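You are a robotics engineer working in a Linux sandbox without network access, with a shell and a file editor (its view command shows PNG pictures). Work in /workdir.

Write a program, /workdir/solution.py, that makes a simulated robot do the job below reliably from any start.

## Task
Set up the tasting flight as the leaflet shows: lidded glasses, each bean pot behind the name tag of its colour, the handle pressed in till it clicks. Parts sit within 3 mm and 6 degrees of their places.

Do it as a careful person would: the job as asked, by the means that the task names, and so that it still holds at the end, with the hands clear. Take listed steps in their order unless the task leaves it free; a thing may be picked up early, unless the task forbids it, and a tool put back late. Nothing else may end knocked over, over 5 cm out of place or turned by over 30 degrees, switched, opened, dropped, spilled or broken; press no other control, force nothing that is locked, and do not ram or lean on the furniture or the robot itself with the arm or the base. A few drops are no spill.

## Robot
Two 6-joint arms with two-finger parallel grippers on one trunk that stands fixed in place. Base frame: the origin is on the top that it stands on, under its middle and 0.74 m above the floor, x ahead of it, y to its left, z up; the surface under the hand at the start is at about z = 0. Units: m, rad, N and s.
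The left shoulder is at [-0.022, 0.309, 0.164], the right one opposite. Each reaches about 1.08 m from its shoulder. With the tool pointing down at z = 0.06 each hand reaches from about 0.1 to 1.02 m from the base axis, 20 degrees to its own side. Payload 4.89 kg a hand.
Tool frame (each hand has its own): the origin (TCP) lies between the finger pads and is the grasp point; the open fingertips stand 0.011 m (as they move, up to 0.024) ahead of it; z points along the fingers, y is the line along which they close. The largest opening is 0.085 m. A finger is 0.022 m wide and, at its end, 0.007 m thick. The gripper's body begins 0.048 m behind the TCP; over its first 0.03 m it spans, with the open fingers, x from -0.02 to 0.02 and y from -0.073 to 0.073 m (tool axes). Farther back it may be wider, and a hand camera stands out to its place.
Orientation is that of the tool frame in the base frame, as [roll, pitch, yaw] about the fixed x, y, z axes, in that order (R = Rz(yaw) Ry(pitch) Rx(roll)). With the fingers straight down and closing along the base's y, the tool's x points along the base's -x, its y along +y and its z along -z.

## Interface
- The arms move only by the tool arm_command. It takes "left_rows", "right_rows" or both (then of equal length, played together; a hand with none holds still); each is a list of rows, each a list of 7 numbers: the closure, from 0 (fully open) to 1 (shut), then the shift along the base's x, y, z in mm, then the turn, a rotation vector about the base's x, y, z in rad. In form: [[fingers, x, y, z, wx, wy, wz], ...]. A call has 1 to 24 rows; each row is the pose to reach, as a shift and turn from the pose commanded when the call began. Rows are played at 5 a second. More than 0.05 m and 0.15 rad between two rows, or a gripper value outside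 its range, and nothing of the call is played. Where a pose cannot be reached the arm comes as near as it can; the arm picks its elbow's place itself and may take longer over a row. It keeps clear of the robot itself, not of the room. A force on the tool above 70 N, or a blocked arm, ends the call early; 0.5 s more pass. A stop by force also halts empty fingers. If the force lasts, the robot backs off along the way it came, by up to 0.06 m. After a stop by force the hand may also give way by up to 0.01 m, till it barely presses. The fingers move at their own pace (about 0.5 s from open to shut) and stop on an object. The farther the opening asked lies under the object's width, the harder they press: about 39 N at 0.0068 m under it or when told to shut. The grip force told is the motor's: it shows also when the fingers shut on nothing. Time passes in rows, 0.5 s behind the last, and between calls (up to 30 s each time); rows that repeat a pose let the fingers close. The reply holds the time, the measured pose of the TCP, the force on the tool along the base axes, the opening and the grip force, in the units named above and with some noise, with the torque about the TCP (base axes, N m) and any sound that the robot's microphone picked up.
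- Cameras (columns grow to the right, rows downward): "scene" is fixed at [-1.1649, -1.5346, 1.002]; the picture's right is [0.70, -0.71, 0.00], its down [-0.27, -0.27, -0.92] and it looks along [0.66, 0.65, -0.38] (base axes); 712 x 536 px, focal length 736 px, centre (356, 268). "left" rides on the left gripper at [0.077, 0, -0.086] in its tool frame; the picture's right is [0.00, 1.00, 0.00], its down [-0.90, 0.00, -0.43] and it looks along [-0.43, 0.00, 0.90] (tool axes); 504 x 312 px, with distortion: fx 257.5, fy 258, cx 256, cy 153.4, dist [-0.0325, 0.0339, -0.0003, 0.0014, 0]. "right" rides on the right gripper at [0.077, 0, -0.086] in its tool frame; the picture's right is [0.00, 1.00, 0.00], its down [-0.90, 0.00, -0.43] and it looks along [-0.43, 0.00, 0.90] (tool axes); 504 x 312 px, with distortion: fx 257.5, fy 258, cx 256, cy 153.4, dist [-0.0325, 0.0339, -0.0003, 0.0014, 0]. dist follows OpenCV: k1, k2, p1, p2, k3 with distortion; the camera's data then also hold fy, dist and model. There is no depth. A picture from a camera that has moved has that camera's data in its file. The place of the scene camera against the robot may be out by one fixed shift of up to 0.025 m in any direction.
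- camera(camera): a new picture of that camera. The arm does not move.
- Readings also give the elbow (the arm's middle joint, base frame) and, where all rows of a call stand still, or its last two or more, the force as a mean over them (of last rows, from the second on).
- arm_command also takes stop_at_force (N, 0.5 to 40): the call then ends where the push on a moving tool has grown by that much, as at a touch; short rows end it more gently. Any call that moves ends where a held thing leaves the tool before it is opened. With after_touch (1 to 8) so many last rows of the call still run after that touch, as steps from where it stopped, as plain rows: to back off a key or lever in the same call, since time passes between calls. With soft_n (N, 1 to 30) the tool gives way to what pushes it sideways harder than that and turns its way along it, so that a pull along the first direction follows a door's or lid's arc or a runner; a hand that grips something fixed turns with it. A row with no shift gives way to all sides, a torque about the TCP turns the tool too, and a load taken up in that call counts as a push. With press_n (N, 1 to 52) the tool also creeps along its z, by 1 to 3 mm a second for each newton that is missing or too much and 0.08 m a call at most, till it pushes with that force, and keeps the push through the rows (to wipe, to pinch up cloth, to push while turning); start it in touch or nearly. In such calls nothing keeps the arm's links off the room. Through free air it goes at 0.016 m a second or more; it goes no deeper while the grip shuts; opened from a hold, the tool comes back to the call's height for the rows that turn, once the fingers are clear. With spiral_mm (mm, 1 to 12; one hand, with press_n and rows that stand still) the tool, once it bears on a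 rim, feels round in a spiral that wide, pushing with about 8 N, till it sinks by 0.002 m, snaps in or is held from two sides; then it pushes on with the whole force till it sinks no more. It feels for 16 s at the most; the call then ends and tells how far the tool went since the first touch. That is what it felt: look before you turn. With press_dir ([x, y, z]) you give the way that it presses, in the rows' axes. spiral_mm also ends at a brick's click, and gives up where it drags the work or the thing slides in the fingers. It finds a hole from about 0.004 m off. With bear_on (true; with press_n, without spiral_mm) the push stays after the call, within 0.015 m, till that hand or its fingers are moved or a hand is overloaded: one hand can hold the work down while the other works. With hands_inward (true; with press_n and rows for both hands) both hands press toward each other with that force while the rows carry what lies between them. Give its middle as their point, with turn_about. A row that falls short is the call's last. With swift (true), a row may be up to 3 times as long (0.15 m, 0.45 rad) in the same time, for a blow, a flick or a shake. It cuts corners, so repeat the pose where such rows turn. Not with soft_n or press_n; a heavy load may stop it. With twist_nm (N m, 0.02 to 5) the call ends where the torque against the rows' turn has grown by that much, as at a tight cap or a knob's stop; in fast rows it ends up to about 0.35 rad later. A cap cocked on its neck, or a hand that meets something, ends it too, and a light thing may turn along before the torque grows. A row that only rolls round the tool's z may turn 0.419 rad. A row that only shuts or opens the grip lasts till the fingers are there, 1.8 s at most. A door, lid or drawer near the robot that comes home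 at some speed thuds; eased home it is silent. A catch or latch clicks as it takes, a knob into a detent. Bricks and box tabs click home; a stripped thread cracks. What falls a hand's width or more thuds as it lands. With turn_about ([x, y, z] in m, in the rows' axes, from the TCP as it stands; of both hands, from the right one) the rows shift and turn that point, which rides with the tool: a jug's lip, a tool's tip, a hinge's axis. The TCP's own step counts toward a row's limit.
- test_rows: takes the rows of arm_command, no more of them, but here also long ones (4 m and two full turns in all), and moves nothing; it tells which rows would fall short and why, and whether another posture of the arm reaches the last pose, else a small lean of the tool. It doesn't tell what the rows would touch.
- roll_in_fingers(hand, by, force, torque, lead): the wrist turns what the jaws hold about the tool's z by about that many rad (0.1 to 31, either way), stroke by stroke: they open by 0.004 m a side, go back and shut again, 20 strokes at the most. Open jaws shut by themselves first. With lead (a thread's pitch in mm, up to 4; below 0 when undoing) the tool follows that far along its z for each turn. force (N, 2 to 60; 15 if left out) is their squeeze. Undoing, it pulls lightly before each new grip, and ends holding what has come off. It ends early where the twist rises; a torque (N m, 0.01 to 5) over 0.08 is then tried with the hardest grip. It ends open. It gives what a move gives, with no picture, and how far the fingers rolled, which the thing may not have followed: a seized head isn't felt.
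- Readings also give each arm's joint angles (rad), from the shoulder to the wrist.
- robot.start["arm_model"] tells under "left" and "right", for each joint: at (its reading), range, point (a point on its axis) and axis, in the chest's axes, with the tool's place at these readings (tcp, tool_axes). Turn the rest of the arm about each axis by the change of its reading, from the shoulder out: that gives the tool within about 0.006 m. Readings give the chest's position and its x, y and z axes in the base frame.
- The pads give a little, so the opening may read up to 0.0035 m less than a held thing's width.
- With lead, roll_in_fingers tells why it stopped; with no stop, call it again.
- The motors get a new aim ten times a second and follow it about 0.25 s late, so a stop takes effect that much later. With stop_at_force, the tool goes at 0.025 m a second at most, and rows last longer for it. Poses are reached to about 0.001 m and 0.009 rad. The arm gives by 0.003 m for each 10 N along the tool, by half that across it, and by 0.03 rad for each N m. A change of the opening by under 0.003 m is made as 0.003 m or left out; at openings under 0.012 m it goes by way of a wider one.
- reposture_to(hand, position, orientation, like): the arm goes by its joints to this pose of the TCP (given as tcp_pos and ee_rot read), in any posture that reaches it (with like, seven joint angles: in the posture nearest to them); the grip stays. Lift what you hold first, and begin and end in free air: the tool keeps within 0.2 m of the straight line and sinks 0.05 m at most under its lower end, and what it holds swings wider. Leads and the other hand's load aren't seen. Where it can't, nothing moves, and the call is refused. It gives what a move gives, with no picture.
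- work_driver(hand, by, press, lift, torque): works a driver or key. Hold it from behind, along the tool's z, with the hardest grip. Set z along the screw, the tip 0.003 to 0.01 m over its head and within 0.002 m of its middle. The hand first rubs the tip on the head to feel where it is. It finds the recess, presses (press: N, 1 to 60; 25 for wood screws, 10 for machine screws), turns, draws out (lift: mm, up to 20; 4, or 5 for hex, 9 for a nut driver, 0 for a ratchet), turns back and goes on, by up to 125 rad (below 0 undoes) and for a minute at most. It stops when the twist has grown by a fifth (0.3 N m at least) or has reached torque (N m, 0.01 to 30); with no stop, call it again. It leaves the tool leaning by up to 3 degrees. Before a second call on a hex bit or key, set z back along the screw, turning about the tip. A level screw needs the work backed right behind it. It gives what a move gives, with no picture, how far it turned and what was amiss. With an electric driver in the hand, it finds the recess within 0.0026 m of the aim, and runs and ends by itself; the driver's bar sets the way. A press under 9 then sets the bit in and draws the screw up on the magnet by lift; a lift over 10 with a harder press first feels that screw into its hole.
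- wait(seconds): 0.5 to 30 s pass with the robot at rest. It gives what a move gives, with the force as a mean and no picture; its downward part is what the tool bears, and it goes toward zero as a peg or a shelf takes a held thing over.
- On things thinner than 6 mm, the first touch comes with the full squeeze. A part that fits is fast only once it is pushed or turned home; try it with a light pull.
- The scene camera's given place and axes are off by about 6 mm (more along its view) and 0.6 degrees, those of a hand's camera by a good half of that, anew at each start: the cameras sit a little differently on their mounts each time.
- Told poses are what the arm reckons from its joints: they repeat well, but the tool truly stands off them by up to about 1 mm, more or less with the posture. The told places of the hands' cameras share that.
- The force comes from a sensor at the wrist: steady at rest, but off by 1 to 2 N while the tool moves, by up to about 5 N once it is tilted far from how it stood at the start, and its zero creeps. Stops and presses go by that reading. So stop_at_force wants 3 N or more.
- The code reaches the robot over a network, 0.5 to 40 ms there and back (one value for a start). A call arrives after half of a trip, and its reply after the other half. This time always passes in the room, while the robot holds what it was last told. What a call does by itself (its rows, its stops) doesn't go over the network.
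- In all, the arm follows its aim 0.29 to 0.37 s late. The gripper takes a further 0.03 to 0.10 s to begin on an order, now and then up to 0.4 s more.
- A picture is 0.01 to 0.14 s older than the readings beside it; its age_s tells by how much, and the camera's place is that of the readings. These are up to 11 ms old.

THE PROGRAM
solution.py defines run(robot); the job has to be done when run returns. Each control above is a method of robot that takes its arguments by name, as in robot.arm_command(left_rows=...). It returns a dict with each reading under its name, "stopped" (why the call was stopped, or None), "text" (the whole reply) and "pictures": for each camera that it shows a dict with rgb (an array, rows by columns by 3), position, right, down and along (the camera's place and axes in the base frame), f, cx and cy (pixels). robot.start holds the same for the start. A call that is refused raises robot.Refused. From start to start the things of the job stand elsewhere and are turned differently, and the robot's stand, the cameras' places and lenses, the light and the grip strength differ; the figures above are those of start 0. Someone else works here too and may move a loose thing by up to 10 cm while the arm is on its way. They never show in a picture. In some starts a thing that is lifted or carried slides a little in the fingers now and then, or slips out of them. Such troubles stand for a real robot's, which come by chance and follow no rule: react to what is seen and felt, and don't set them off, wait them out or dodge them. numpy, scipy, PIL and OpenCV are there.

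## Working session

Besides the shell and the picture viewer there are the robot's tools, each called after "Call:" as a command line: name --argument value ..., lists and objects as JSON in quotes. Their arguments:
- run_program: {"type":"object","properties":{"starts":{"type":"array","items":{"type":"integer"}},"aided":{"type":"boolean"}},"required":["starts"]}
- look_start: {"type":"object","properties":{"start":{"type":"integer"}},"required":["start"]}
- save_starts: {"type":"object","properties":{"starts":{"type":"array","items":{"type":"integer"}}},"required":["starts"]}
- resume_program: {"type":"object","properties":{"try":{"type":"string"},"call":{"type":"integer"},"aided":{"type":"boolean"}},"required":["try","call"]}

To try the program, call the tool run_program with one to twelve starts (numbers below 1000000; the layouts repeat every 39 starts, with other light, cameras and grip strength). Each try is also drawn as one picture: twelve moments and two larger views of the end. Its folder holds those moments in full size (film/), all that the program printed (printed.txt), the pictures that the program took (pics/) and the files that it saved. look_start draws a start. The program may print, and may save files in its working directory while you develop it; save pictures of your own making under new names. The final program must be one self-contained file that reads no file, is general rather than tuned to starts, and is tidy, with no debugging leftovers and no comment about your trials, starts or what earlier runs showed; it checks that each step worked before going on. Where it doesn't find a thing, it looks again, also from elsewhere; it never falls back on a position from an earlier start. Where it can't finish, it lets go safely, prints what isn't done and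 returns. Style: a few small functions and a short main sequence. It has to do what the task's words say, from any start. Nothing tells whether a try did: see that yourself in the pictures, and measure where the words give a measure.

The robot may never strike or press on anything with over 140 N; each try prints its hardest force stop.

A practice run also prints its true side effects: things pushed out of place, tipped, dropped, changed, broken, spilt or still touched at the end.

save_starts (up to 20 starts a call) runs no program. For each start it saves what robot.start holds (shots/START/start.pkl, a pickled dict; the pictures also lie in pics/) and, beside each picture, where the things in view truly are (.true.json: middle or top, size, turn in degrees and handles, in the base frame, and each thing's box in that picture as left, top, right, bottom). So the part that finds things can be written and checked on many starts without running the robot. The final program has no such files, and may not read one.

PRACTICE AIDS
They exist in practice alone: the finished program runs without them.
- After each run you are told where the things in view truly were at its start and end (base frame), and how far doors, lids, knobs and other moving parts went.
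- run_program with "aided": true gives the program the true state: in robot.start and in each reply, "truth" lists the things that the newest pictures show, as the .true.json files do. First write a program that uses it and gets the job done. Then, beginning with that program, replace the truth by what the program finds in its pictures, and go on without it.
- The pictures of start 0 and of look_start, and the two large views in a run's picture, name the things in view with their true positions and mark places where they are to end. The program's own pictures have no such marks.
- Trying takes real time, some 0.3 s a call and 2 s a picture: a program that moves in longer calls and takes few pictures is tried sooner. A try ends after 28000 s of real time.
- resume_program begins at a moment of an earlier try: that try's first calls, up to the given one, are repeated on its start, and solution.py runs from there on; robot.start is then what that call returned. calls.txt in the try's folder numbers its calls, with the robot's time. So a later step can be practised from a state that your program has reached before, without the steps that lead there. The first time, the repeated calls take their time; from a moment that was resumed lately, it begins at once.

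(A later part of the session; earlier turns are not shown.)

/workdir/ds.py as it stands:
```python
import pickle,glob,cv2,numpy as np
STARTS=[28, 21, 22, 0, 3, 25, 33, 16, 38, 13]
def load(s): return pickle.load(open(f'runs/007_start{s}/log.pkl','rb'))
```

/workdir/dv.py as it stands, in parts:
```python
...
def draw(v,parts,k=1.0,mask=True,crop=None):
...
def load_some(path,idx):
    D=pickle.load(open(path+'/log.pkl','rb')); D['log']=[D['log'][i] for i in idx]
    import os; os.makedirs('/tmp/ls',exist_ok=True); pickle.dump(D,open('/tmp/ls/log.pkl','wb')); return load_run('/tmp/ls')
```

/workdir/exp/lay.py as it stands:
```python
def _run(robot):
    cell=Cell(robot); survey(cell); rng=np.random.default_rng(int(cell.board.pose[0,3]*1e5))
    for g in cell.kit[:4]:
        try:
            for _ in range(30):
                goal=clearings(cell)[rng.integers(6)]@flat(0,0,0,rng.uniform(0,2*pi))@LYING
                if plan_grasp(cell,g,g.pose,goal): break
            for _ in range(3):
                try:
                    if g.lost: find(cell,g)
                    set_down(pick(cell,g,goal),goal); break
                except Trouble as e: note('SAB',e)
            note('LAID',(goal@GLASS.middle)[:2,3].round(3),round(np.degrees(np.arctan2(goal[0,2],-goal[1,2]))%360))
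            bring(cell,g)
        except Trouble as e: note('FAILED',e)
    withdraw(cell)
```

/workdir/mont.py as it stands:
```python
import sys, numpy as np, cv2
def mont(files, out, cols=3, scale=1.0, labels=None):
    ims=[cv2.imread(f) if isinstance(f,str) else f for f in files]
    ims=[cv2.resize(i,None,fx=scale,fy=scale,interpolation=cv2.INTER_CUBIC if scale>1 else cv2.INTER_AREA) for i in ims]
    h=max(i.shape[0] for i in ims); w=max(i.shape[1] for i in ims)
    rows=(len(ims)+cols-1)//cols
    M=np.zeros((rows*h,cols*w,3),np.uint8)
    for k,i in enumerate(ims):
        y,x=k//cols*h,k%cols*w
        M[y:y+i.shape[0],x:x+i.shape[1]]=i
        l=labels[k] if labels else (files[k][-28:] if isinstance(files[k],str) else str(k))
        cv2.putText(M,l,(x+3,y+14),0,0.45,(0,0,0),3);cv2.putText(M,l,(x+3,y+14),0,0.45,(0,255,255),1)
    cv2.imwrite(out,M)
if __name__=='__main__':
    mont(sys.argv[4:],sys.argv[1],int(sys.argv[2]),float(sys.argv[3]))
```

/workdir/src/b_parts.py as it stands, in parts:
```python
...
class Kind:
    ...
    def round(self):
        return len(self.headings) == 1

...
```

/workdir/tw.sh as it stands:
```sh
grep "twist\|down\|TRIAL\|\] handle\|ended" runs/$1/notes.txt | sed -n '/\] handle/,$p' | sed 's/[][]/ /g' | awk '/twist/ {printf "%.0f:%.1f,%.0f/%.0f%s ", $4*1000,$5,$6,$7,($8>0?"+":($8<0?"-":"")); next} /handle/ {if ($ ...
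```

Call:
run_program --starts '[150,113,39,40,42,43,44,45,46,47]'

```text
start 150: the program ran to its end; ended at 795 s after 631 calls; force stops 0; side effects: none; picture: runs/028_start150/film.png
truly, at the start (base frame, m): flight board middle [0.222, -0.203, 0.011], turned 171.0 degrees; tasting glass middle [0.236, 0.035, 0.03], turned -123.0 degrees; aroma lid middle [0.356, 0.117, 0.014], turned -123.0 degrees; red bean pot middle [0.368, -0.347, 0.016], turned -75.0 degrees; red name tag middle [0.397, -0.534, 0.023], turned -93.0 degrees; tasting glass middle [0.149, 0.129, 0.03], turned -76.0 degrees; aroma lid middle [0.448, 0.04, 0.014], turned -114.0 degrees; orange name tag middle [0.453, -0.536, 0.023], turned -93.0 degrees; tasting glass middle [0.278, -0.048, 0.03], turned -72.0 degrees; aroma lid middle [0.536, 0.032, 0.014], turned -84.0 degrees; purple bean pot middle [0.312, -0.511, 0.016], turned -176.0 degrees; purple name tag middle [0.4, -0.47, 0.023], turned -93.0 degrees; tasting glass middle [0.358, 0.021, 0.03], turned -93.0 degrees; aroma lid middle [0.513, 0.134, 0.014], turned -147.0 degrees; green bean pot middle [0.145, -0.495, 0.016], turned 78.0 degrees; green name tag middle [0.456, -0.472, 0.023], turned -93.0 degrees
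truly, at the end (base frame, m): flight board middle [0.222, -0.204, 0.011], turned 171.0 degrees; tasting glass middle [0.32, -0.255, 0.042], turned 167.0 degrees; aroma lid middle [0.181, -0.234, 0.079], turned -117.0 degrees; red bean pot middle [0.328, -0.203, 0.029], turned 23.0 degrees; red name tag middle [0.334, -0.166, 0.03], turned 171.0 degrees; tasting glass middle [0.25, -0.245, 0.042], turned -160.0 degrees; aroma lid middle [0.113, -0.222, 0.079], turned -138.0 degrees; orange bean pot middle [0.259, -0.192, 0.029], turned -23.0 degrees; orange name tag middle [0.265, -0.156, 0.03], turned 171.0 degrees; tasting glass middle [0.112, -0.222, 0.042], turned -58.0 degrees; aroma lid middle [0.32, -0.256, 0.079], turned -139.0 degrees; purple bean pot middle [0.19, -0.181, 0.029], turned -65.0 degrees; purple name tag middle [0.195, -0.145, 0.03], turned 171.0 degrees; tasting glass middle [0.181, -0.234, 0.042], turned -102.0 degrees; aroma lid middle [0.25, -0.245, 0.079], turned -148.0 degrees; green bean pot middle [0.12, -0.17, 0.029], turned -158.0 degrees
[74 p14] NOT FOUND green pot
[74 p14] NOT FOUND purple pot
[772 p131] PRESSED snap [ 0.0893 -0.5927 -0.9833] [-4.6, 10.4, 52.1]
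The tasting flight is set up.
left 0 real 1558 cpu 60 sim 794.8

start 113: the program ran to its end; ended at 717 s after 552 calls; force stops 0; side effects: none; picture: runs/028_start113/film.png
truly, at the start (base frame, m): flight board middle [0.262, 0.12, 0.011], turned 128.0 degrees; tasting glass middle [0.222, 0.403, 0.03], turned -95.0 degrees; aroma lid middle [0.393, 0.417, 0.014], turned -78.0 degrees; red bean pot middle [0.363, -0.104, 0.016], turned -120.0 degrees; red name tag middle [0.436, -0.174, 0.023], turned -85.0 degrees; tasting glass middle [0.229, 0.521, 0.03], turned -46.0 degrees; aroma lid middle [0.394, 0.511, 0.014], turned -83.0 degrees; orange bean pot middle [0.278, -0.13, 0.016], turned 16.0 degrees; orange name tag middle [0.492, -0.169, 0.023], turned -85.0 degrees; tasting glass middle [0.294, 0.367, 0.03], turned -86.0 degrees; aroma lid middle [0.505, 0.395, 0.014], turned -90.0 degrees; purple bean pot middle [0.351, -0.17, 0.016], turned 52.0 degrees; purple name tag middle [0.431, -0.11, 0.023], turned -85.0 degrees; tasting glass middle [0.298, 0.441, 0.03], turned -70.0 degrees; aroma lid middle [0.474, 0.51, 0.014], turned -110.0 degrees; green bean pot middle [0.258, -0.226, 0.016], turned 59.0 degrees
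truly, at the end (base frame, m): flight board middle [0.261, 0.121, 0.011], turned 128.0 degrees; tasting glass middle [0.297, 0.016, 0.042], turned 40.0 degrees; aroma lid middle [0.254, 0.071, 0.079], turned -167.0 degrees; red bean pot middle [0.339, 0.048, 0.029], turned -53.0 degrees; tasting glass middle [0.254, 0.071, 0.042], turned -143.0 degrees; aroma lid middle [0.168, 0.181, 0.079], turned -165.0 degrees; orange bean pot middle [0.296, 0.104, 0.029], turned 107.0 degrees; tasting glass middle [0.168, 0.181, 0.042], turned -147.0 degrees; aroma lid middle [0.297, 0.016, 0.079], turned -149.0 degrees; purple bean pot middle [0.253, 0.158, 0.029], turned 49.0 degrees; aroma lid middle [0.211, 0.125, 0.079], turned 176.0 degrees; carry handle middle [0.232, 0.098, 0.087], turned -52.0 degrees
[690 p119] PRESSED snap [-0.116   0.3347 -1.8833] [-6.4, -10.0, 52.2]
The tasting flight is set up.
left 0 real 1455 cpu 51 sim 716.5

start 39: the program ran to its end; ended at 767 s after 591 calls; force stops 0; side effects: none; picture: runs/028_start39/film.png
truly, at the start (base frame, m): flight board middle [0.265, -0.008, 0.011], turned -85.0 degrees; tasting glass middle [0.051, 0.136, 0.03], turned -73.0 degrees; aroma lid middle [0.323, 0.249, 0.014], turned -71.0 degrees; red bean pot middle [0.314, -0.233, 0.016], turned 20.0 degrees; red name tag middle [0.397, -0.296, 0.023], turned -79.0 degrees; tasting glass middle [0.118, 0.209, 0.03], turned -98.0 degrees; aroma lid middle [0.211, 0.334, 0.014], turned -63.0 degrees; orange bean pot middle [0.159, -0.183, 0.016], turned -51.0 degrees; orange name tag middle [0.452, -0.286, 0.023], turned -79.0 degrees; tasting glass middle [0.123, 0.287, 0.03], turned -64.0 degrees; aroma lid middle [0.384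, 0.299, 0.014], turned -79.0 degrees; purple bean pot middle [0.342, -0.353, 0.016], turned 13.0 degrees; purple name tag middle [0.385, -0.233, 0.023], turned -79.0 degrees; tasting glass middle [0.239, 0.232, 0.03], turned -67.0 degrees; aroma lid middle [0.352, 0.407, 0.014], turned -84.0 degrees; green bean pot middle [0.132, -0.251, 0.016], turned 64.0 degrees
truly, at the end (base frame, m): flight board middle [0.265, -0.008, 0.011], turned -85.0 degrees; tasting glass middle [0.311, -0.11, 0.042], turned -82.0 degrees; aroma lid middle [0.298, 0.03, 0.079], turned -81.0 degrees; red bean pot middle [0.239, 0.096, 0.029], turned 46.0 degrees; red name tag middle [0.203, 0.092, 0.03], turned -85.0 degrees; tasting glass middle [0.304, -0.04, 0.042], turned -108.0 degrees; aroma lid middle [0.292, 0.1, 0.079], turned -125.0 degrees; orange bean pot middle [0.245, 0.025, 0.029], turned 39.0 degrees; orange name tag middle [0.209, 0.023, 0.03], turned -85.0 degrees; tasting glass middle [0.292, 0.1, 0.042], turned -104.0 degrees; aroma lid middle [0.304, -0.039, 0.079], turned -142.0 degrees; purple bean pot middle [0.251, -0.044, 0.029], turned 23.0 degrees; purple name tag middle [0.215, -0.047, 0.03], turned -85.0 degrees; tasting glass middle [0.299, 0.03, 0.042], turned -47.0 degrees; aroma lid middle [0.31, -0.109, 0.079], turned 176.0 degrees; green bean pot middle [0.258, -0.114, 0.029], turned 151.0 degrees
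[744 p119] PRESSED snap [ 0.323   0.2427 -1.8833] [-8.9, -8.4, 52.0]
The tasting flight is set up.
left 0 real 1509 cpu 53 sim 767.4

start 40: the program ran to its end; ended at 666 s after 548 calls; force stops 0; side effects: none; picture: runs/028_start40/film.png
truly, at the start (base frame, m): flight board middle [0.262, 0.096, 0.011], turned -84.0 degrees; tasting glass middle [0.249, 0.382, 0.03], turned -89.0 degrees; aroma lid middle [0.396, 0.354, 0.014], turned -111.0 degrees; red bean pot middle [0.255, -0.146, 0.016], turned -92.0 degrees; red name tag middle [0.319, -0.214, 0.023], turned -96.0 degrees; tasting glass middle [0.243, 0.464, 0.03], turned -110.0 degrees; aroma lid middle [0.423, 0.486, 0.014], turned -106.0 degrees; orange bean pot middle [0.097, -0.077, 0.016], turned -33.0 degrees; orange name tag middle [0.375, -0.22, 0.023], turned -96.0 degrees; tasting glass middle [0.32, 0.378, 0.03], turned -100.0 degrees; aroma lid middle [0.534, 0.365, 0.014], turned -98.0 degrees; purple bean pot middle [0.159, -0.134, 0.016], turned -29.0 degrees; purple name tag middle [0.326, -0.151, 0.023], turned -96.0 degrees; tasting glass middle [0.341, 0.492, 0.03], turned -82.0 degrees; aroma lid middle [0.536, 0.467, 0.014], turned -81.0 degrees; green bean pot middle [0.246, -0.262, 0.016], turned 72.0 degrees
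truly, at the end (base frame, m): flight board middle [0.262, 0.096, 0.011], turned -84.0 degrees; tasting glass middle [0.294, 0.134, 0.042], turned -150.0 degrees; aroma lid middle [0.286, 0.204, 0.079], turned -135.0 degrees; red bean pot middle [0.234, 0.199, 0.029], turned -50.0 degrees; red name tag middle [0.197, 0.194, 0.03], turned -84.0 degrees; tasting glass middle [0.287, 0.204, 0.042], turned -178.0 degrees; aroma lid middle [0.294, 0.134, 0.079], turned 148.0 degrees; orange bean pot middle [0.241, 0.129, 0.029], turned -168.0 degrees; orange name tag middle [0.205, 0.125, 0.03], turned -84.0 degrees; tasting glass middle [0.301, 0.064, 0.042], turned 175.0 degrees; aroma lid middle [0.309, -0.005, 0.079], turned -151.0 degrees; purple bean pot middle [0.248, 0.059, 0.029], turned -7.0 degrees; purple name tag middle [0.213, 0.055, 0.03], turned -84.0 degrees; tasting glass middle [0.308, -0.005, 0.042], turned -172.0 degrees; aroma lid middle [0.301, 0.065, 0.079], turned -180.0 degrees; green bean pot middle [0.256, -0.011, 0.029], turned 107.0 degrees
[639 p119] PRESSED snap [-0.4441  0.5295 -1.7833] [-6.8, -10.7, 50.9]
The tasting flight is set up.
left 0 real 1340 cpu 50 sim 665.6

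start 42: the program ran to its end; ended at 1521 s after 1159 calls; force stops 0; side effects: none; picture: runs/028_start42/film.png
truly, at the start (base frame, m): flight board middle [0.206, -0.171, 0.011], turned -8.0 degrees; tasting glass middle [0.123, 0.06, 0.03], turned -108.0 degrees; aroma lid middle [0.392, 0.12, 0.014], turned -96.0 degrees; red bean pot middle [0.338, -0.331, 0.016], turned -79.0 degrees; red name tag middle [0.412, -0.456, 0.023], turned -85.0 degrees; aroma lid middle [0.327, 0.215, 0.014], turned -90.0 degrees; orange bean pot middle [0.321, -0.401, 0.016], turned -8.0 degrees; orange name tag middle [0.467, -0.451, 0.023], turned -85.0 degrees; tasting glass middle [0.234, -0.014, 0.03], turned -77.0 degrees; aroma lid middle [0.461, 0.138, 0.014], turned -85.0 degrees; purple bean pot middle [0.345, -0.467, 0.016], turned 40.0 degrees; purple name tag middle [0.406, -0.392, 0.023], turned -85.0 degrees; tasting glass middle [0.223, 0.174, 0.03], turned -76.0 degrees; aroma lid middle [0.439, 0.227, 0.014], turned -75.0 degrees; green name tag middle [0.462, -0.387, 0.023], turned -85.0 degrees; carry handle middle [0.446, -0.119, 0.085], turned -85.0 degrees
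truly, at the end (base frame, m): flight board middle [0.206, -0.171, 0.011], turned -8.0 degrees; tasting glass middle [0.176, -0.13, 0.042], turned -24.0 degrees; aroma lid middle [0.176, -0.13, 0.079], turned -150.0 degrees; red bean pot middle [0.1, -0.173, 0.029], turned 71.0 degrees; tasting glass middle [0.315, -0.15, 0.042], turned -162.0 degrees; aroma lid middle [0.107, -0.12, 0.079], turned -90.0 degrees; orange bean pot middle [0.169, -0.183, 0.029], turned 115.0 degrees; orange name tag middle [0.164, -0.219, 0.03], turned -8.0 degrees; tasting glass middle [0.245, -0.14, 0.042], turned -48.0 degrees; aroma lid middle [0.246, -0.14, 0.079], turned -116.0 degrees; purple bean pot middle [0.238, -0.193, 0.029], turned 129.0 degrees; purple name tag middle [0.353, -0.297, 0.002], turned -53.0 degrees; tasting glass middle [0.107, -0.12, 0.042], turned -135.0 degrees; aroma lid middle [0.315, -0.15, 0.079], turned -120.0 degrees; green bean pot middle [0.307, -0.204, 0.029], turned 24.0 degrees; green name tag middle [0.462, -0.387, 0.023], turned -85.0 degrees
[99 p16] TROUBLE glass the glass is not where it was
[162 p28] SLID glass 3.38
[422 p77] SLID orange pot 3.79
[570 p105] TROUBLE purple tag the purple tag slipped out of the fingers
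[641 p116] TROUBLE purple tag the purple tag is not where it was
[723 p130] TROUBLE purple tag there is no room to take the purple tag
[851 p150] TROUBLE purple tag there is no room to take the purple tag
[962 p170] TROUBLE purple tag there is no room to take the purple tag
[1072 p190] TROUBLE purple tag there is no room to take the purple tag
[1184 p210] TROUBLE purple tag there is no room to take the purple tag
[1295 p230] TROUBLE purple tag there is no room to take the purple tag
[1359 p241] TROUBLE purple tag the purple tag is not where it was
[1512 p268] TROUBLE purple tag the purple tag is not where it was
Stopped: the purple tag could not be put in place. Not in place: purple tag, green tag, handle
left 3 real 2577 cpu 105 sim 1521.4

start 43: the program ran to its end; ended at 788 s after 588 calls; force stops 0; side effects: none; picture: runs/028_start43/film.png
truly, at the start (base frame, m): flight board middle [0.285, 0.066, 0.011], turned -115.0 degrees; tasting glass middle [0.137, 0.255, 0.03], turned -100.0 degrees; aroma lid middle [0.428, 0.309, 0.014], turned -103.0 degrees; red bean pot middle [0.26, -0.19, 0.016], turned 154.0 degrees; red name tag middle [0.325, -0.269, 0.023], turned -100.0 degrees; aroma lid middle [0.445, 0.442, 0.014], turned -102.0 degrees; orange bean pot middle [0.184, -0.16, 0.016], turned -74.0 degrees; orange name tag middle [0.38, -0.279, 0.023], turned -100.0 degrees; tasting glass middle [0.34, 0.334, 0.03], turned -90.0 degrees; aroma lid middle [0.496, 0.276, 0.014], turned -111.0 degrees; purple bean pot middle [0.233, -0.272, 0.016], turned -25.0 degrees; purple name tag middle [0.337, -0.206, 0.023], turned -100.0 degrees; aroma lid middle [0.513, 0.418, 0.014], turned -87.0 degrees; green bean pot middle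 [0.087, -0.109, 0.016], turned -93.0 degrees; green name tag middle [0.392, -0.216, 0.023], turned -100.0 degrees; carry handle middle [0.447, 0.047, 0.085], turned -100.0 degrees
truly, at the end (base frame, m): flight board middle [0.279, 0.06, 0.011], turned -115.0 degrees; tasting glass middle [0.297, 0.013, 0.042], turned -126.0 degrees; aroma lid middle [0.326, 0.077, 0.079], turned 156.0 degrees; red bean pot middle [0.309, 0.162, 0.029], turned -173.0 degrees; red name tag middle [0.275, 0.178, 0.03], turned -115.0 degrees; tasting glass middle [0.356, 0.139, 0.042], turned -148.0 degrees; aroma lid middle [0.267, -0.05, 0.079], turned 129.0 degrees; orange bean pot middle [0.279, 0.099, 0.029], turned -14.0 degrees; orange name tag middle [0.246, 0.116, 0.03], turned -115.0 degrees; tasting glass middle [0.327, 0.077, 0.042], turned 162.0 degrees; aroma lid middle [0.357, 0.139, 0.079], turned -69.0 degrees; purple bean pot middle [0.249, 0.036, 0.029], turned 14.0 degrees; purple name tag middle [0.215, 0.051, 0.03], turned -115.0 degrees; tasting glass middle [0.266, -0.05, 0.042], turned 168.0 degrees; aroma lid middle [0.297, 0.014, 0.079], turned -180.0 degrees; green bean pot middle [0.218, -0.027, 0.029], turned 0.0 degrees
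[763 p119] PRESSED snap [ 0.8783  0.3473 -1.1833] [-7.6, -8.5, 51.1]
The tasting flight is set up.
left 0 real 1584 cpu 51 sim 788.0

start 44: the program ran to its end; ended at 801 s after 604 calls; force stops 0; side effects: none; picture: runs/028_start44/film.png
truly, at the start (base frame, m): flight board middle [0.289, 0.153, 0.011], turned -92.0 degrees; tasting glass middle [0.134, 0.276, 0.03], turned -79.0 degrees; aroma lid middle [0.409, 0.394, 0.014], turned 23.0 degrees; red bean pot middle [0.335, -0.071, 0.016], turned -84.0 degrees; red name tag middle [0.445, -0.182, 0.023], turned -84.0 degrees; tasting glass middle [0.239, 0.448, 0.03], turned -91.0 degrees; aroma lid middle [0.401, 0.513, 0.014], turned 13.0 degrees; orange bean pot middle [0.165, -0.1, 0.016], turned 1.0 degrees; orange name tag middle [0.501, -0.176, 0.023], turned -84.0 degrees; tasting glass middle [0.331, 0.411, 0.03], turned -92.0 degrees; aroma lid middle [0.494, 0.419, 0.014], turned -90.0 degrees; purple bean pot middle [0.345, -0.142, 0.016], turned 105.0 degrees; purple name tag middle [0.438, -0.119, 0.023], turned -84.0 degrees; tasting glass middle [0.331, 0.489, 0.03], turned -77.0 degrees; aroma lid middle [0.48, 0.516, 0.014], turned -97.0 degrees; green bean pot middle [0.267, -0.237, 0.016], turned 62.0 degrees
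truly, at the end (base frame, m): flight board middle [0.288, 0.152, 0.011], turned -93.0 degrees; tasting glass middle [0.326, 0.186, 0.042], turned -89.0 degrees; aroma lid middle [0.325, 0.186, 0.079], turned -126.0 degrees; red bean pot middle [0.275, 0.258, 0.029], turned -71.0 degrees; red name tag middle [0.238, 0.26, 0.03], turned -93.0 degrees; tasting glass middle [0.329, 0.256, 0.042], turned -90.0 degrees; aroma lid middle [0.322, 0.117, 0.079], turned -88.0 degrees; orange bean pot middle [0.272, 0.188, 0.029], turned 76.0 degrees; tasting glass middle [0.323, 0.116, 0.042], turned -117.0 degrees; aroma lid middle [0.328, 0.256, 0.079], turned -115.0 degrees; purple bean pot middle [0.269, 0.118, 0.029], turned 147.0 degrees; purple name tag middle [0.233, 0.12, 0.03], turned -92.0 degrees; tasting glass middle [0.319, 0.047, 0.042], turned 166.0 degrees; aroma lid middle [0.319, 0.047, 0.079], turned -175.0 degrees; green bean pot middle [0.266, 0.048, 0.029], turned 128.0 degrees; carry handle middle [0.324, 0.151, 0.087], turned -92.0 degrees
[409 p64] TROUBLE red pot the red pot is not where it was
[477 p77] SLID orange pot 2.53
[640 p104] TROUBLE purple tag the purple tag slipped out of the fingers
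[773 p127] PRESSED snap [ 0.046   0.1355 -1.5833] [-5.4, -9.4, 52.1]
The tasting flight is set up.
left 0 real 1580 cpu 53 sim 801.2

start 45: the program ran to its end; ended at 764 s after 598 calls; force stops 0; side effects: none; picture: runs/028_start45/film.png
truly, at the start (base frame, m): flight board middle [0.253, -0.014, 0.011], turned -75.0 degrees; tasting glass middle [0.196, 0.22, 0.03], turned -89.0 degrees; aroma lid middle [0.409, 0.26, 0.014], turned -84.0 degrees; red bean pot middle [0.291, -0.244, 0.016], turned -92.0 degrees; red name tag middle [0.415, -0.334, 0.023], turned -88.0 degrees; tasting glass middle [0.16, 0.33, 0.03], turned -104.0 degrees; aroma lid middle [0.353, 0.347, 0.014], turned -79.0 degrees; orange bean pot middle [0.21, -0.248, 0.016], turned 12.0 degrees; orange name tag middle [0.471, -0.332, 0.023], turned -88.0 degrees; tasting glass middle [0.323, 0.261, 0.03], turned -59.0 degrees; aroma lid middle [0.503, 0.263, 0.014], turned -91.0 degrees; purple bean pot middle [0.331, -0.359, 0.016], turned 29.0 degrees; purple name tag middle [0.413, -0.27, 0.023], turned -88.0 degrees; tasting glass middle [0.244, 0.33, 0.03], turned -96.0 degrees; aroma lid middle [0.447, 0.378, 0.014], turned -118.0 degrees; green name tag middle [0.469, -0.268, 0.023], turned -88.0 degrees
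truly, at the end (base frame, m): flight board middle [0.253, -0.014, 0.011], turned -75.0 degrees; tasting glass middle [0.314, -0.107, 0.042], turned -81.0 degrees; aroma lid middle [0.279, 0.029, 0.079], turned 179.0 degrees; red bean pot middle [0.211, 0.083, 0.029], turned -21.0 degrees; red name tag middle [0.175, 0.073, 0.03], turned -76.0 degrees; tasting glass middle [0.261, 0.097, 0.042], turned 164.0 degrees; aroma lid middle [0.314, -0.106, 0.079], turned -155.0 degrees; orange bean pot middle [0.228, 0.015, 0.029], turned 138.0 degrees; orange name tag middle [0.192, 0.006, 0.03], turned -76.0 degrees; tasting glass middle [0.297, -0.039, 0.042], turned -7.0 degrees; aroma lid middle [0.262, 0.097, 0.079], turned -129.0 degrees; purple bean pot middle [0.245, -0.053, 0.029], turned 62.0 degrees; purple name tag middle [0.21, -0.062, 0.03], turned -75.0 degrees; tasting glass middle [0.279, 0.029, 0.042], turned -104.0 degrees; aroma lid middle [0.297, -0.039, 0.079], turned 159.0 degrees; green bean pot middle [0.263, -0.12, 0.029], turned 150.0 degrees
[276 p46] TROUBLE lid the lid is not where it was
[738 p125] PRESSED snap [ 0.6083  0.2413 -1.6833] [-6.2, -8.1, 52.7]
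The tasting flight is set up.
left 0 real 1516 cpu 52 sim 764.3

start 46: the program ran to its end; ended at 743 s after 585 calls; force stops 0; side effects: none; picture: runs/028_start46/film.png
truly, at the start (base frame, m): flight board middle [0.314, -0.032, 0.011], turned -91.0 degrees; tasting glass middle [0.17, 0.21, 0.03], turned -71.0 degrees; aroma lid middle [0.374, 0.229, 0.014], turned 15.0 degrees; red bean pot middle [0.353, -0.295, 0.016], turned -85.0 degrees; red name tag middle [0.449, -0.356, 0.023], turned -81.0 degrees; aroma lid middle [0.27, 0.313, 0.014], turned -89.0 degrees; orange bean pot middle [0.202, -0.332, 0.016], turned -21.0 degrees; orange name tag middle [0.504, -0.347, 0.023], turned -81.0 degrees; tasting glass middle [0.26, 0.21, 0.03], turned -104.0 degrees; aroma lid middle [0.47, 0.214, 0.014], turned -90.0 degrees; purple bean pot middle [0.281, -0.285, 0.016], turned 25.0 degrees; purple name tag middle [0.438, -0.293, 0.023], turned -81.0 degrees; tasting glass middle [0.157, 0.3, 0.03], turned -120.0 degrees; aroma lid middle [0.366, 0.341, 0.014], turned -50.0 degrees; green bean pot middle [0.35, -0.348, 0.016], turned -177.0 degrees; green name tag middle [0.494, -0.284, 0.023], turned -81.0 degrees
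truly, at the end (base frame, m): flight board middle [0.314, -0.032, 0.011], turned -91.0 degrees; tasting glass middle [0.35, -0.068, 0.042], turned -39.0 degrees; aroma lid middle [0.351, 0.002, 0.079], turned -61.0 degrees; red bean pot middle [0.299, 0.073, 0.029], turned -125.0 degrees; red name tag middle [0.263, 0.074, 0.03], turned -92.0 degrees; tasting glass middle [0.352, 0.072, 0.042], turned -6.0 degrees; aroma lid middle [0.35, -0.068, 0.079], turned -151.0 degrees; orange bean pot middle [0.298, 0.003, 0.029], turned 122.0 degrees; orange name tag middle [0.261, 0.004, 0.03], turned -92.0 degrees; tasting glass middle [0.348, -0.138, 0.042], turned -98.0 degrees; aroma lid middle [0.352, 0.072, 0.079], turned -130.0 degrees; purple bean pot middle [0.296, -0.067, 0.029], turned 116.0 degrees; purple name tag middle [0.26, -0.066, 0.03], turned -91.0 degrees; tasting glass middle [0.351, 0.001, 0.042], turned -159.0 degrees; aroma lid middle [0.348, -0.138, 0.079], turned -141.0 degrees; green bean pot middle [0.295, -0.137, 0.029], turned -148.0 degrees
[379 p64] TROUBLE red pot the red pot slipped out of the fingers
[720 p123] PRESSED snap [ 0.0064 -0.6496 -1.3833] [-10.2, -8.0, 51.8]
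The tasting flight is set up.
left 0 real 1506 cpu 53 sim 742.9

start 47: the program ran to its end; ended at 813 s after 628 calls; force stops 0; side effects: none; picture: runs/028_start47/film.png
truly, at the start (base frame, m): flight board middle [0.255, 0.069, 0.011], turned 51.0 degrees; tasting glass middle [0.299, 0.297, 0.03], turned -95.0 degrees; aroma lid middle [0.468, 0.287, 0.014], turned -8.0 degrees; red bean pot middle [0.297, -0.206, 0.016], turned 70.0 degrees; red name tag middle [0.347, -0.304, 0.023], turned -100.0 degrees; tasting glass middle [0.28, 0.42, 0.03], turned -97.0 degrees; aroma lid middle [0.448, 0.41, 0.014], turned 7.0 degrees; orange bean pot middle [0.118, -0.192, 0.016], turned -25.0 degrees; orange name tag middle [0.402, -0.313, 0.023], turned -100.0 degrees; tasting glass middle [0.396, 0.283, 0.03], turned -99.0 degrees; aroma lid middle [0.549, 0.247, 0.014], turned -128.0 degrees; purple bean pot middle [0.231, -0.169, 0.016], turned 3.0 degrees; purple name tag middle [0.357, -0.241, 0.023], turned -100.0 degrees; tasting glass middle [0.348, 0.387, 0.03], turned -97.0 degrees; aroma lid middle [0.55, 0.406, 0.014], turned -70.0 degrees; green bean pot middle [0.277, -0.264, 0.016], turned -154.0 degrees
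truly, at the end (base frame, m): flight board middle [0.256, 0.069, 0.011], turned 51.0 degrees; tasting glass middle [0.25, 0.119, 0.042], turned -142.0 degrees; aroma lid middle [0.25, 0.12, 0.079], turned -55.0 degrees; red bean pot middle [0.202, -0.023, 0.029], turned -4.0 degrees; red name tag middle [0.231, -0.045, 0.03], turned 51.0 degrees; tasting glass middle [0.206, 0.064, 0.042], turned 141.0 degrees; aroma lid middle [0.163, 0.009, 0.08], turned -44.0 degrees; orange bean pot middle [0.247, 0.031, 0.029], turned 1.0 degrees; orange name tag middle [0.275, 0.008, 0.03], turned 50.0 degrees; tasting glass middle [0.162, 0.01, 0.043], turned -140.0 degrees; aroma lid middle [0.206, 0.065, 0.079], turned 103.0 degrees; purple bean pot middle [0.291, 0.085, 0.029], turned 18.0 degrees; purple name tag middle [0.319, 0.062, 0.03], turned 50.0 degrees; tasting glass middle [0.294, 0.173, 0.042], turned -84.0 degrees; aroma lid middle [0.295, 0.173, 0.079], turned -79.0 degrees; green bean pot middle [0.335, 0.14, 0.029], turned -140.0 degrees
[253 p44] DOUBT lid
[316 p55] TROUBLE lid the lid is not where it was
[685 p120] AUDIT ['lid']
[742 p132] AUDIT ['lid']
[798 p144] AUDIT ['lid']
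Stopped: the parts don't stay on their seats. Not in place: lid, handle
left 2 real 1681 cpu 57 sim 812.7
```

```bash
cd /workdir; grep -n "" runs/028_start47/notes.txt | awk -F'[][ ]' '$2>75 && $2<130 || $2>235 && $2<275 || $2>680 && $2<745' | cut -c1-170 | grep -v "check .* pot\|check .* tag"; echo; grep "" runs/028_start42/notes.txt | awk -F'[][ ]' '$2>550 && $2<650' | cut -c1-170; for s in 150 113 39 40 43 44 45 46; do bash tw.sh 028_start$s | grep -c DOWN; done | xargs
```

```text
21:[97 p15] confirm glass 0.812 [0.1478 0.2079] 0 [ 0.3968  0.2825  0.1236 -3.138   0.002 ]
22:[101 p16] confirm glass 0.767 [ 0.086  -0.0469] 0 [ 0.3953  0.2831  0.0463 -3.14   -0.005 ]
23:[104 p16] shut 0.0473 [ 0.4571  0.252  -0.2833] [ 0.0036  0.004  -0.0036]
24:[107 p17] load 0.908 [0.0137 0.2931 0.    ] 0.913 [ 0.1684  0.3077 -0.1866]
25:[110 p18] load 0.856 [-0.2777  0.0466  0.    ] 0.855 [ 0.1364 -0.2957 -0.645 ]
26:[110 p18] board 0.975 [-0.0522  0.6064] 0.000172
27:[114 p19] load 0.896 [ 0.1617 -0.3686  0.    ] 0.889 [ 0.2538 -0.4418 -0.1263]
28:[114 p19] board 0.958 [-0.043  -0.0614] 0.000235
29:[117 p19] down [ 0.0838 -0.3687  2.1977] [-0.0021 -0.0035  0.0067] [ 0.1616  0.0105  0.0553  2.4593 -0.    ]
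30:[122 p20] board 0.906 [-0.2098 -0.0359] 0.000113
31:[122 p20] check glass 0.746 [ 1.4543 -1.1124]
32:[129 p21] confirm glass 0.926 [-0.1496 -0.3476] 0 [0.2809 0.4201 0.1253 3.1402 0.152 ]
71:[236 p43] load 0.892 [-0.0119 -0.3748  0.    ] 0.894 [-0.1764 -0.2792  0.451 ]
72:[236 p43] board 0.941 [ 0.0229 -0.1589] -0.000879
73:[239 p43] down [ 0.5708 -0.9187  8.0971] [0.0067 0.001  0.0034] [ 0.1613  0.0103  0.1031  2.4576 -0.    ]
74:[240 p43] sunk [0.3708 0.1813 7.2971]
75:[250 p43] spiral it sank and bears again, or is held from [3.4708 0.0813 0.5971] [-0.2  0.   1.4]
76:[253 p44] board 0.867 [-0.05    0.1559] 0.00166
77:[253 p44] check lid 0.956 [ 2.4461 -0.9322]
78:[253 p44] DOUBT lid
79:[266 p47] board 0.871 [ 0.3362 -0.165 ] 0.000332
80:[266 p47] check lid 0.872 [ 1.7596 -0.6415]
207:[685 p120] board 0.735 [ 0.4062 -0.8554] 0.0102
208:[685 p120] check lid 0.738 [ 1.3886 -1.9502]
209:[685 p120] check lid 0.845 [0.6197 0.0482]
210:[685 p120] check lid 0.893 [0.3636 0.6663]
211:[685 p120] check lid 0.882 [ 0.9368 -0.0969]
220:[685 p120] AUDIT ['lid']
221:[696 p123] search lid 0.809 [0.1631 0.0096 0.0785] [(0.24), (0.26), (0.3), (0.34), (0.35), (0.81)]
222:[702 p124] confirm lid 0.951 [0.5105 0.9041] 0 [ 0.1627  0.0101  0.1837 -2.256   0.003 ]
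223:[706 p125] confirm lid 0.841 [ 0.7091 -0.0005] 0 [ 0.164   0.0102  0.1045 -2.255  -0.002 ]
224:[709 p125] shut 0.0159 [ 0.1765 -0.3322  0.6351] [-0.008  -0.0019  0.0001]
225:[712 p126] load 0.796 [-0.2706  0.7418  0.    ] 0.937 [-0.8498  0.3485  1.8106]
226:[714 p127] load 0.79 [0.3098 0.115  0.    ] 0.935 [-0.1868 -0.2529  1.6351]
227:[714 p127] board 0.737 [-0.4908  0.5687] 0.00495
228:[716 p128] load 0.787 [-0.4741 -0.0636  0.    ] 0.875 [-0.8299 -0.3423  1.2325]
229:[716 p128] board 0.773 [-0.4754  0.116 ] 0.00118
230:[719 p128] down [0.2952 0.4188 7.0121] [ 0.0006 -0.0025  0.0019] [ 0.1609  0.0101  0.1036 -2.2489 -0.    ]
231:[720 p128] sunk [-0.0048  0.1188  6.9121]
232:[725 p128] spiral  it sank and bears again, or is held fro [2.2952 0.2188 0.0121] [ 0.7 -0.8  0.2]
233:[728 p129] board 0.719 [ 1.4573 -0.4537] -0.00663
234:[728 p129] check lid 0.936 [ 1.3708 -0.6531]
235:[742 p132] board 0.727 [-0.4644 -0.357 ] 0.000356
236:[742 p132] check lid 0.729 [ 0.6533 -2.1752]
237:[742 p132] check lid 0.858 [0.4941 0.0732]
238:[742 p132] check lid 0.909 [0.3644 0.7505]
239:[742 p132] check lid 0.88 [0.8902 0.097 ]
248:[742 p132] AUDIT ['lid']

[553 p102] board 0.79 [-0.0855 -0.1932] -0.00287
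[553 p102] check orange tag 0.936 [ 0.1326 -0.1536]
[557 p103] confirm purple tag 0.984 [-0.2428 -0.4673] -0.000541 [ 0.4055 -0.3924  0.1281 -1.484   0.004 ]
[562 p104] confirm purple tag 0.665 [0.2759 0.185 ] -0.00702 [ 0.4051 -0.3928  0.0504 -1.484  -0.004 ]
[564 p104] shut 0.0038 [ 0.2408  0.2088 -0.1595] [ 0.0041 -0.0012 -0.0005]
[567 p105] load 0.735 [-0.2251  0.3693  0.    ] 0 None
[570 p105] TROUBLE purple tag the purple tag slipped out of the fingers
[582 p108] search purple tag 0.311 [ 0.3489 -0.2992  0.023 ] [(0.0), (0.0), (0.13), (0.14), (0.19), (0.31)]
[609 p111] search purple tag 0.3 [ 0.3472 -0.2891  0.023 ] [(0.07), (0.08), (0.12), (0.15), (0.24), (0.3)]
[623 p115] search purple tag 0.553 [ 0.3507 -0.2792  0.023 ] [(0.0), (0.0), (0.0), (0.0), (0.44), (0.55)]
[641 p116] confirm purple tag 0.77 [ 8.1575 -1.1252] -0.0633 [ 0.3516 -0.2809  0.1302  2.2852  0.145 ]
[641 p116] TROUBLE purple tag the purple tag is not where it was
1 1 1 1 1 1 3 1
```

```bash
cd /workdir && cat > t52.py <<'E'
import pickle,numpy as np,glob
np.set_printoptions(suppress=True,precision=3,linewidth=200)
for f in sorted(glob.glob('runs/01[4-9]_*/log.pkl')+glob.glob('runs/02[048]_*/log.pkl')+glob.glob('runs/0[3-9]?_*/log.pkl')):
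    try: D=pickle.load(open(f,'rb')); C=D['calls']
    except Exception: continue
    for i,(n,k,r) in enumerate(C):
        if 'left the tool' in str(r['stopped']):
            h='left' if 'left_rows' in k else 'right'
            j=max(j for j in range(i) if len(C[j][1].get(h+'_rows',[]))==4 and abs(np.array(C[j][1][h+'_rows'])[:,1:]).max()<1e-6 and C[j][1][h+'_rows'][0][0]==1)
            g=C[j][2]
            print(f[5:-8],'w',g[h+'_grip_width'],'dt',round(r['time']-g['time'],1),'calls',i-j,'from',np.array(g[h+'_tcp_pos']),'by',np.array(r[h+'_tcp_pos'])-g[h+'_tcp_pos'],r.get('heard'))
E
python3 t52.py
```

```text
018_start31 w 0.0472 dt 5.1 calls 3 from [0.122 0.291 0.045] by [ 0.082 -0.099  0.103] None
020_start73 w 0.0041 dt 3.1 calls 2 from [ 0.468 -0.272  0.048] by [-0.001 -0.001  0.08 ] None
024_start64 w 0.0467 dt 3.3 calls 2 from [0.217 0.486 0.046] by [-0.   -0.    0.08] None
024_start64 w 0.0467 dt 3.2 calls 2 from [0.31  0.397 0.045] by [-0.001  0.     0.081] None
024_start64 w 0.0481 dt 4.9 calls 3 from [0.302 0.035 0.033] by [-0.013 -0.019  0.16 ] thud
028_start42 w 0.0038 dt 6.1 calls 3 from [ 0.405 -0.393  0.048] by [-0.086  0.124  0.097] None
028_start44 w 0.0038 dt 1.7 calls 1 from [ 0.439 -0.118  0.048] by [-0.    0.    0.03] None
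028_start46 w 0.0316 dt 3.0 calls 2 from [ 0.354 -0.295  0.038] by [-0.001  0.     0.08 ] None
```

```bash
cd /workdir && cat > t50.py <<'E'
from dv import *
ims=[]
for v in load_some('runs/028_start47',[11,12,17,18,19,41]):
    ims.append(draw(v,[],3,False,(np.array([0.162,0.010,0.03]),200)))
for v in load_some('runs/028_start42',[106,115]):
    ims.append(draw(v,[],3,False,(np.array([0.353,-0.297,0.002]),200)))
mont(ims,'v/a.png',4,1)
D=pickle.load(open('runs/028_start47/log.pkl','rb'))
for n,k,r in D['calls']:
    h='left' if 'left_rows' in k else 'right'
    if 113<r['time']<123: print(r['time'],{a:b for a,b in k.items() if 'rows' not in a},r[h+'_tcp_pos'],r[h+'_ee_rot'],r[h+'_ft_force'],r[h+'_wrist_torque'],r[h+'_grip_width'],r['stopped'])
E
python3 t50.py; for r in runs/02[048]_*; do awk '/confirm/ {k=$4; if (k ~ /red|orange|purple|green/) k=$5} /\] down/ && k!="handle" {gsub(/[][]/," "); printf "%s %.1f\n", k, $6}' $r/notes.txt; done | python3 -c "
import sys,collections,numpy as np
d=collections.defaultdict(list)
for l in sys.stdin: k,v=l.split(); d[k].append(float(v))
for k,v in d.items(): v=np.sort(v); print(k,len(v),np.percentile(v,[0,5,50,75]).round(1),v[v>0.5])
"
```

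```text
113.7 {'stop_at_force': 6} [0.1623, 0.0106, 0.0745] [-3.141, 0.002, 2.457] [0.3, 0.1, -0.3] [-0.03, 0.04, 0.0] 0.0473 None
117.2 {'stop_at_force': 5} [0.1617, 0.0101, 0.0575] [3.141, 0.004, 2.466] [1.2, -0.7, -0.4] [-0.06, 0.0, 0.02] 0.0473 stopped in row 14 (left hand): the force on the tool changed by as much as was asked; the commanded pose now lies on the row's line, as far along as the tool got
118.6 {'press_n': 8, 'press_dir': [0, 0, -1]} [0.1622, 0.0098, 0.0566] [-3.138, -0.012, 2.459] [-0.6, -1.7, 5.3] [-0.02, 0.14, 0.06] 0.0473 None
120.7 {} [0.1622, 0.0099, 0.0566] [-3.138, -0.012, 2.459] [-0.1, 0.3, 0.2] [-0.04, -0.03, 0.01] 0.0597 None
122.3 {} [0.1617, 0.0106, 0.1344] [3.138, -0.005, 2.459] [0.0, 0.2, -0.4] [-0.03, -0.02, -0.01] 0.0597 None
glass 109 [-2.5 -0.3  0.1  0.3] [1.  1.1 2.2 2.3 2.4 2.6 2.7 2.8 2.9 2.9 3.  3.  3.  3.  3.  3.1 3.2]
lid 101 [-0.6 -0.3  0.   0.2] [7.  7.  8.1]
pot 95 [-9.4 -0.3  0.1  0.4] [3.9 5.6 6.8 7.  7.  7.  7.1 7.1 7.2 7.2 7.3 7.3 7.3 7.4 7.4 7.4 7.4 7.4
 8.3 8.4 9.2]
tag 90 [-0.8 -0.5 -0.   0.2] [ 3.   5.7 10.3 10.4 10.6 10.8 11.7 12.  12.2 16.1]
```

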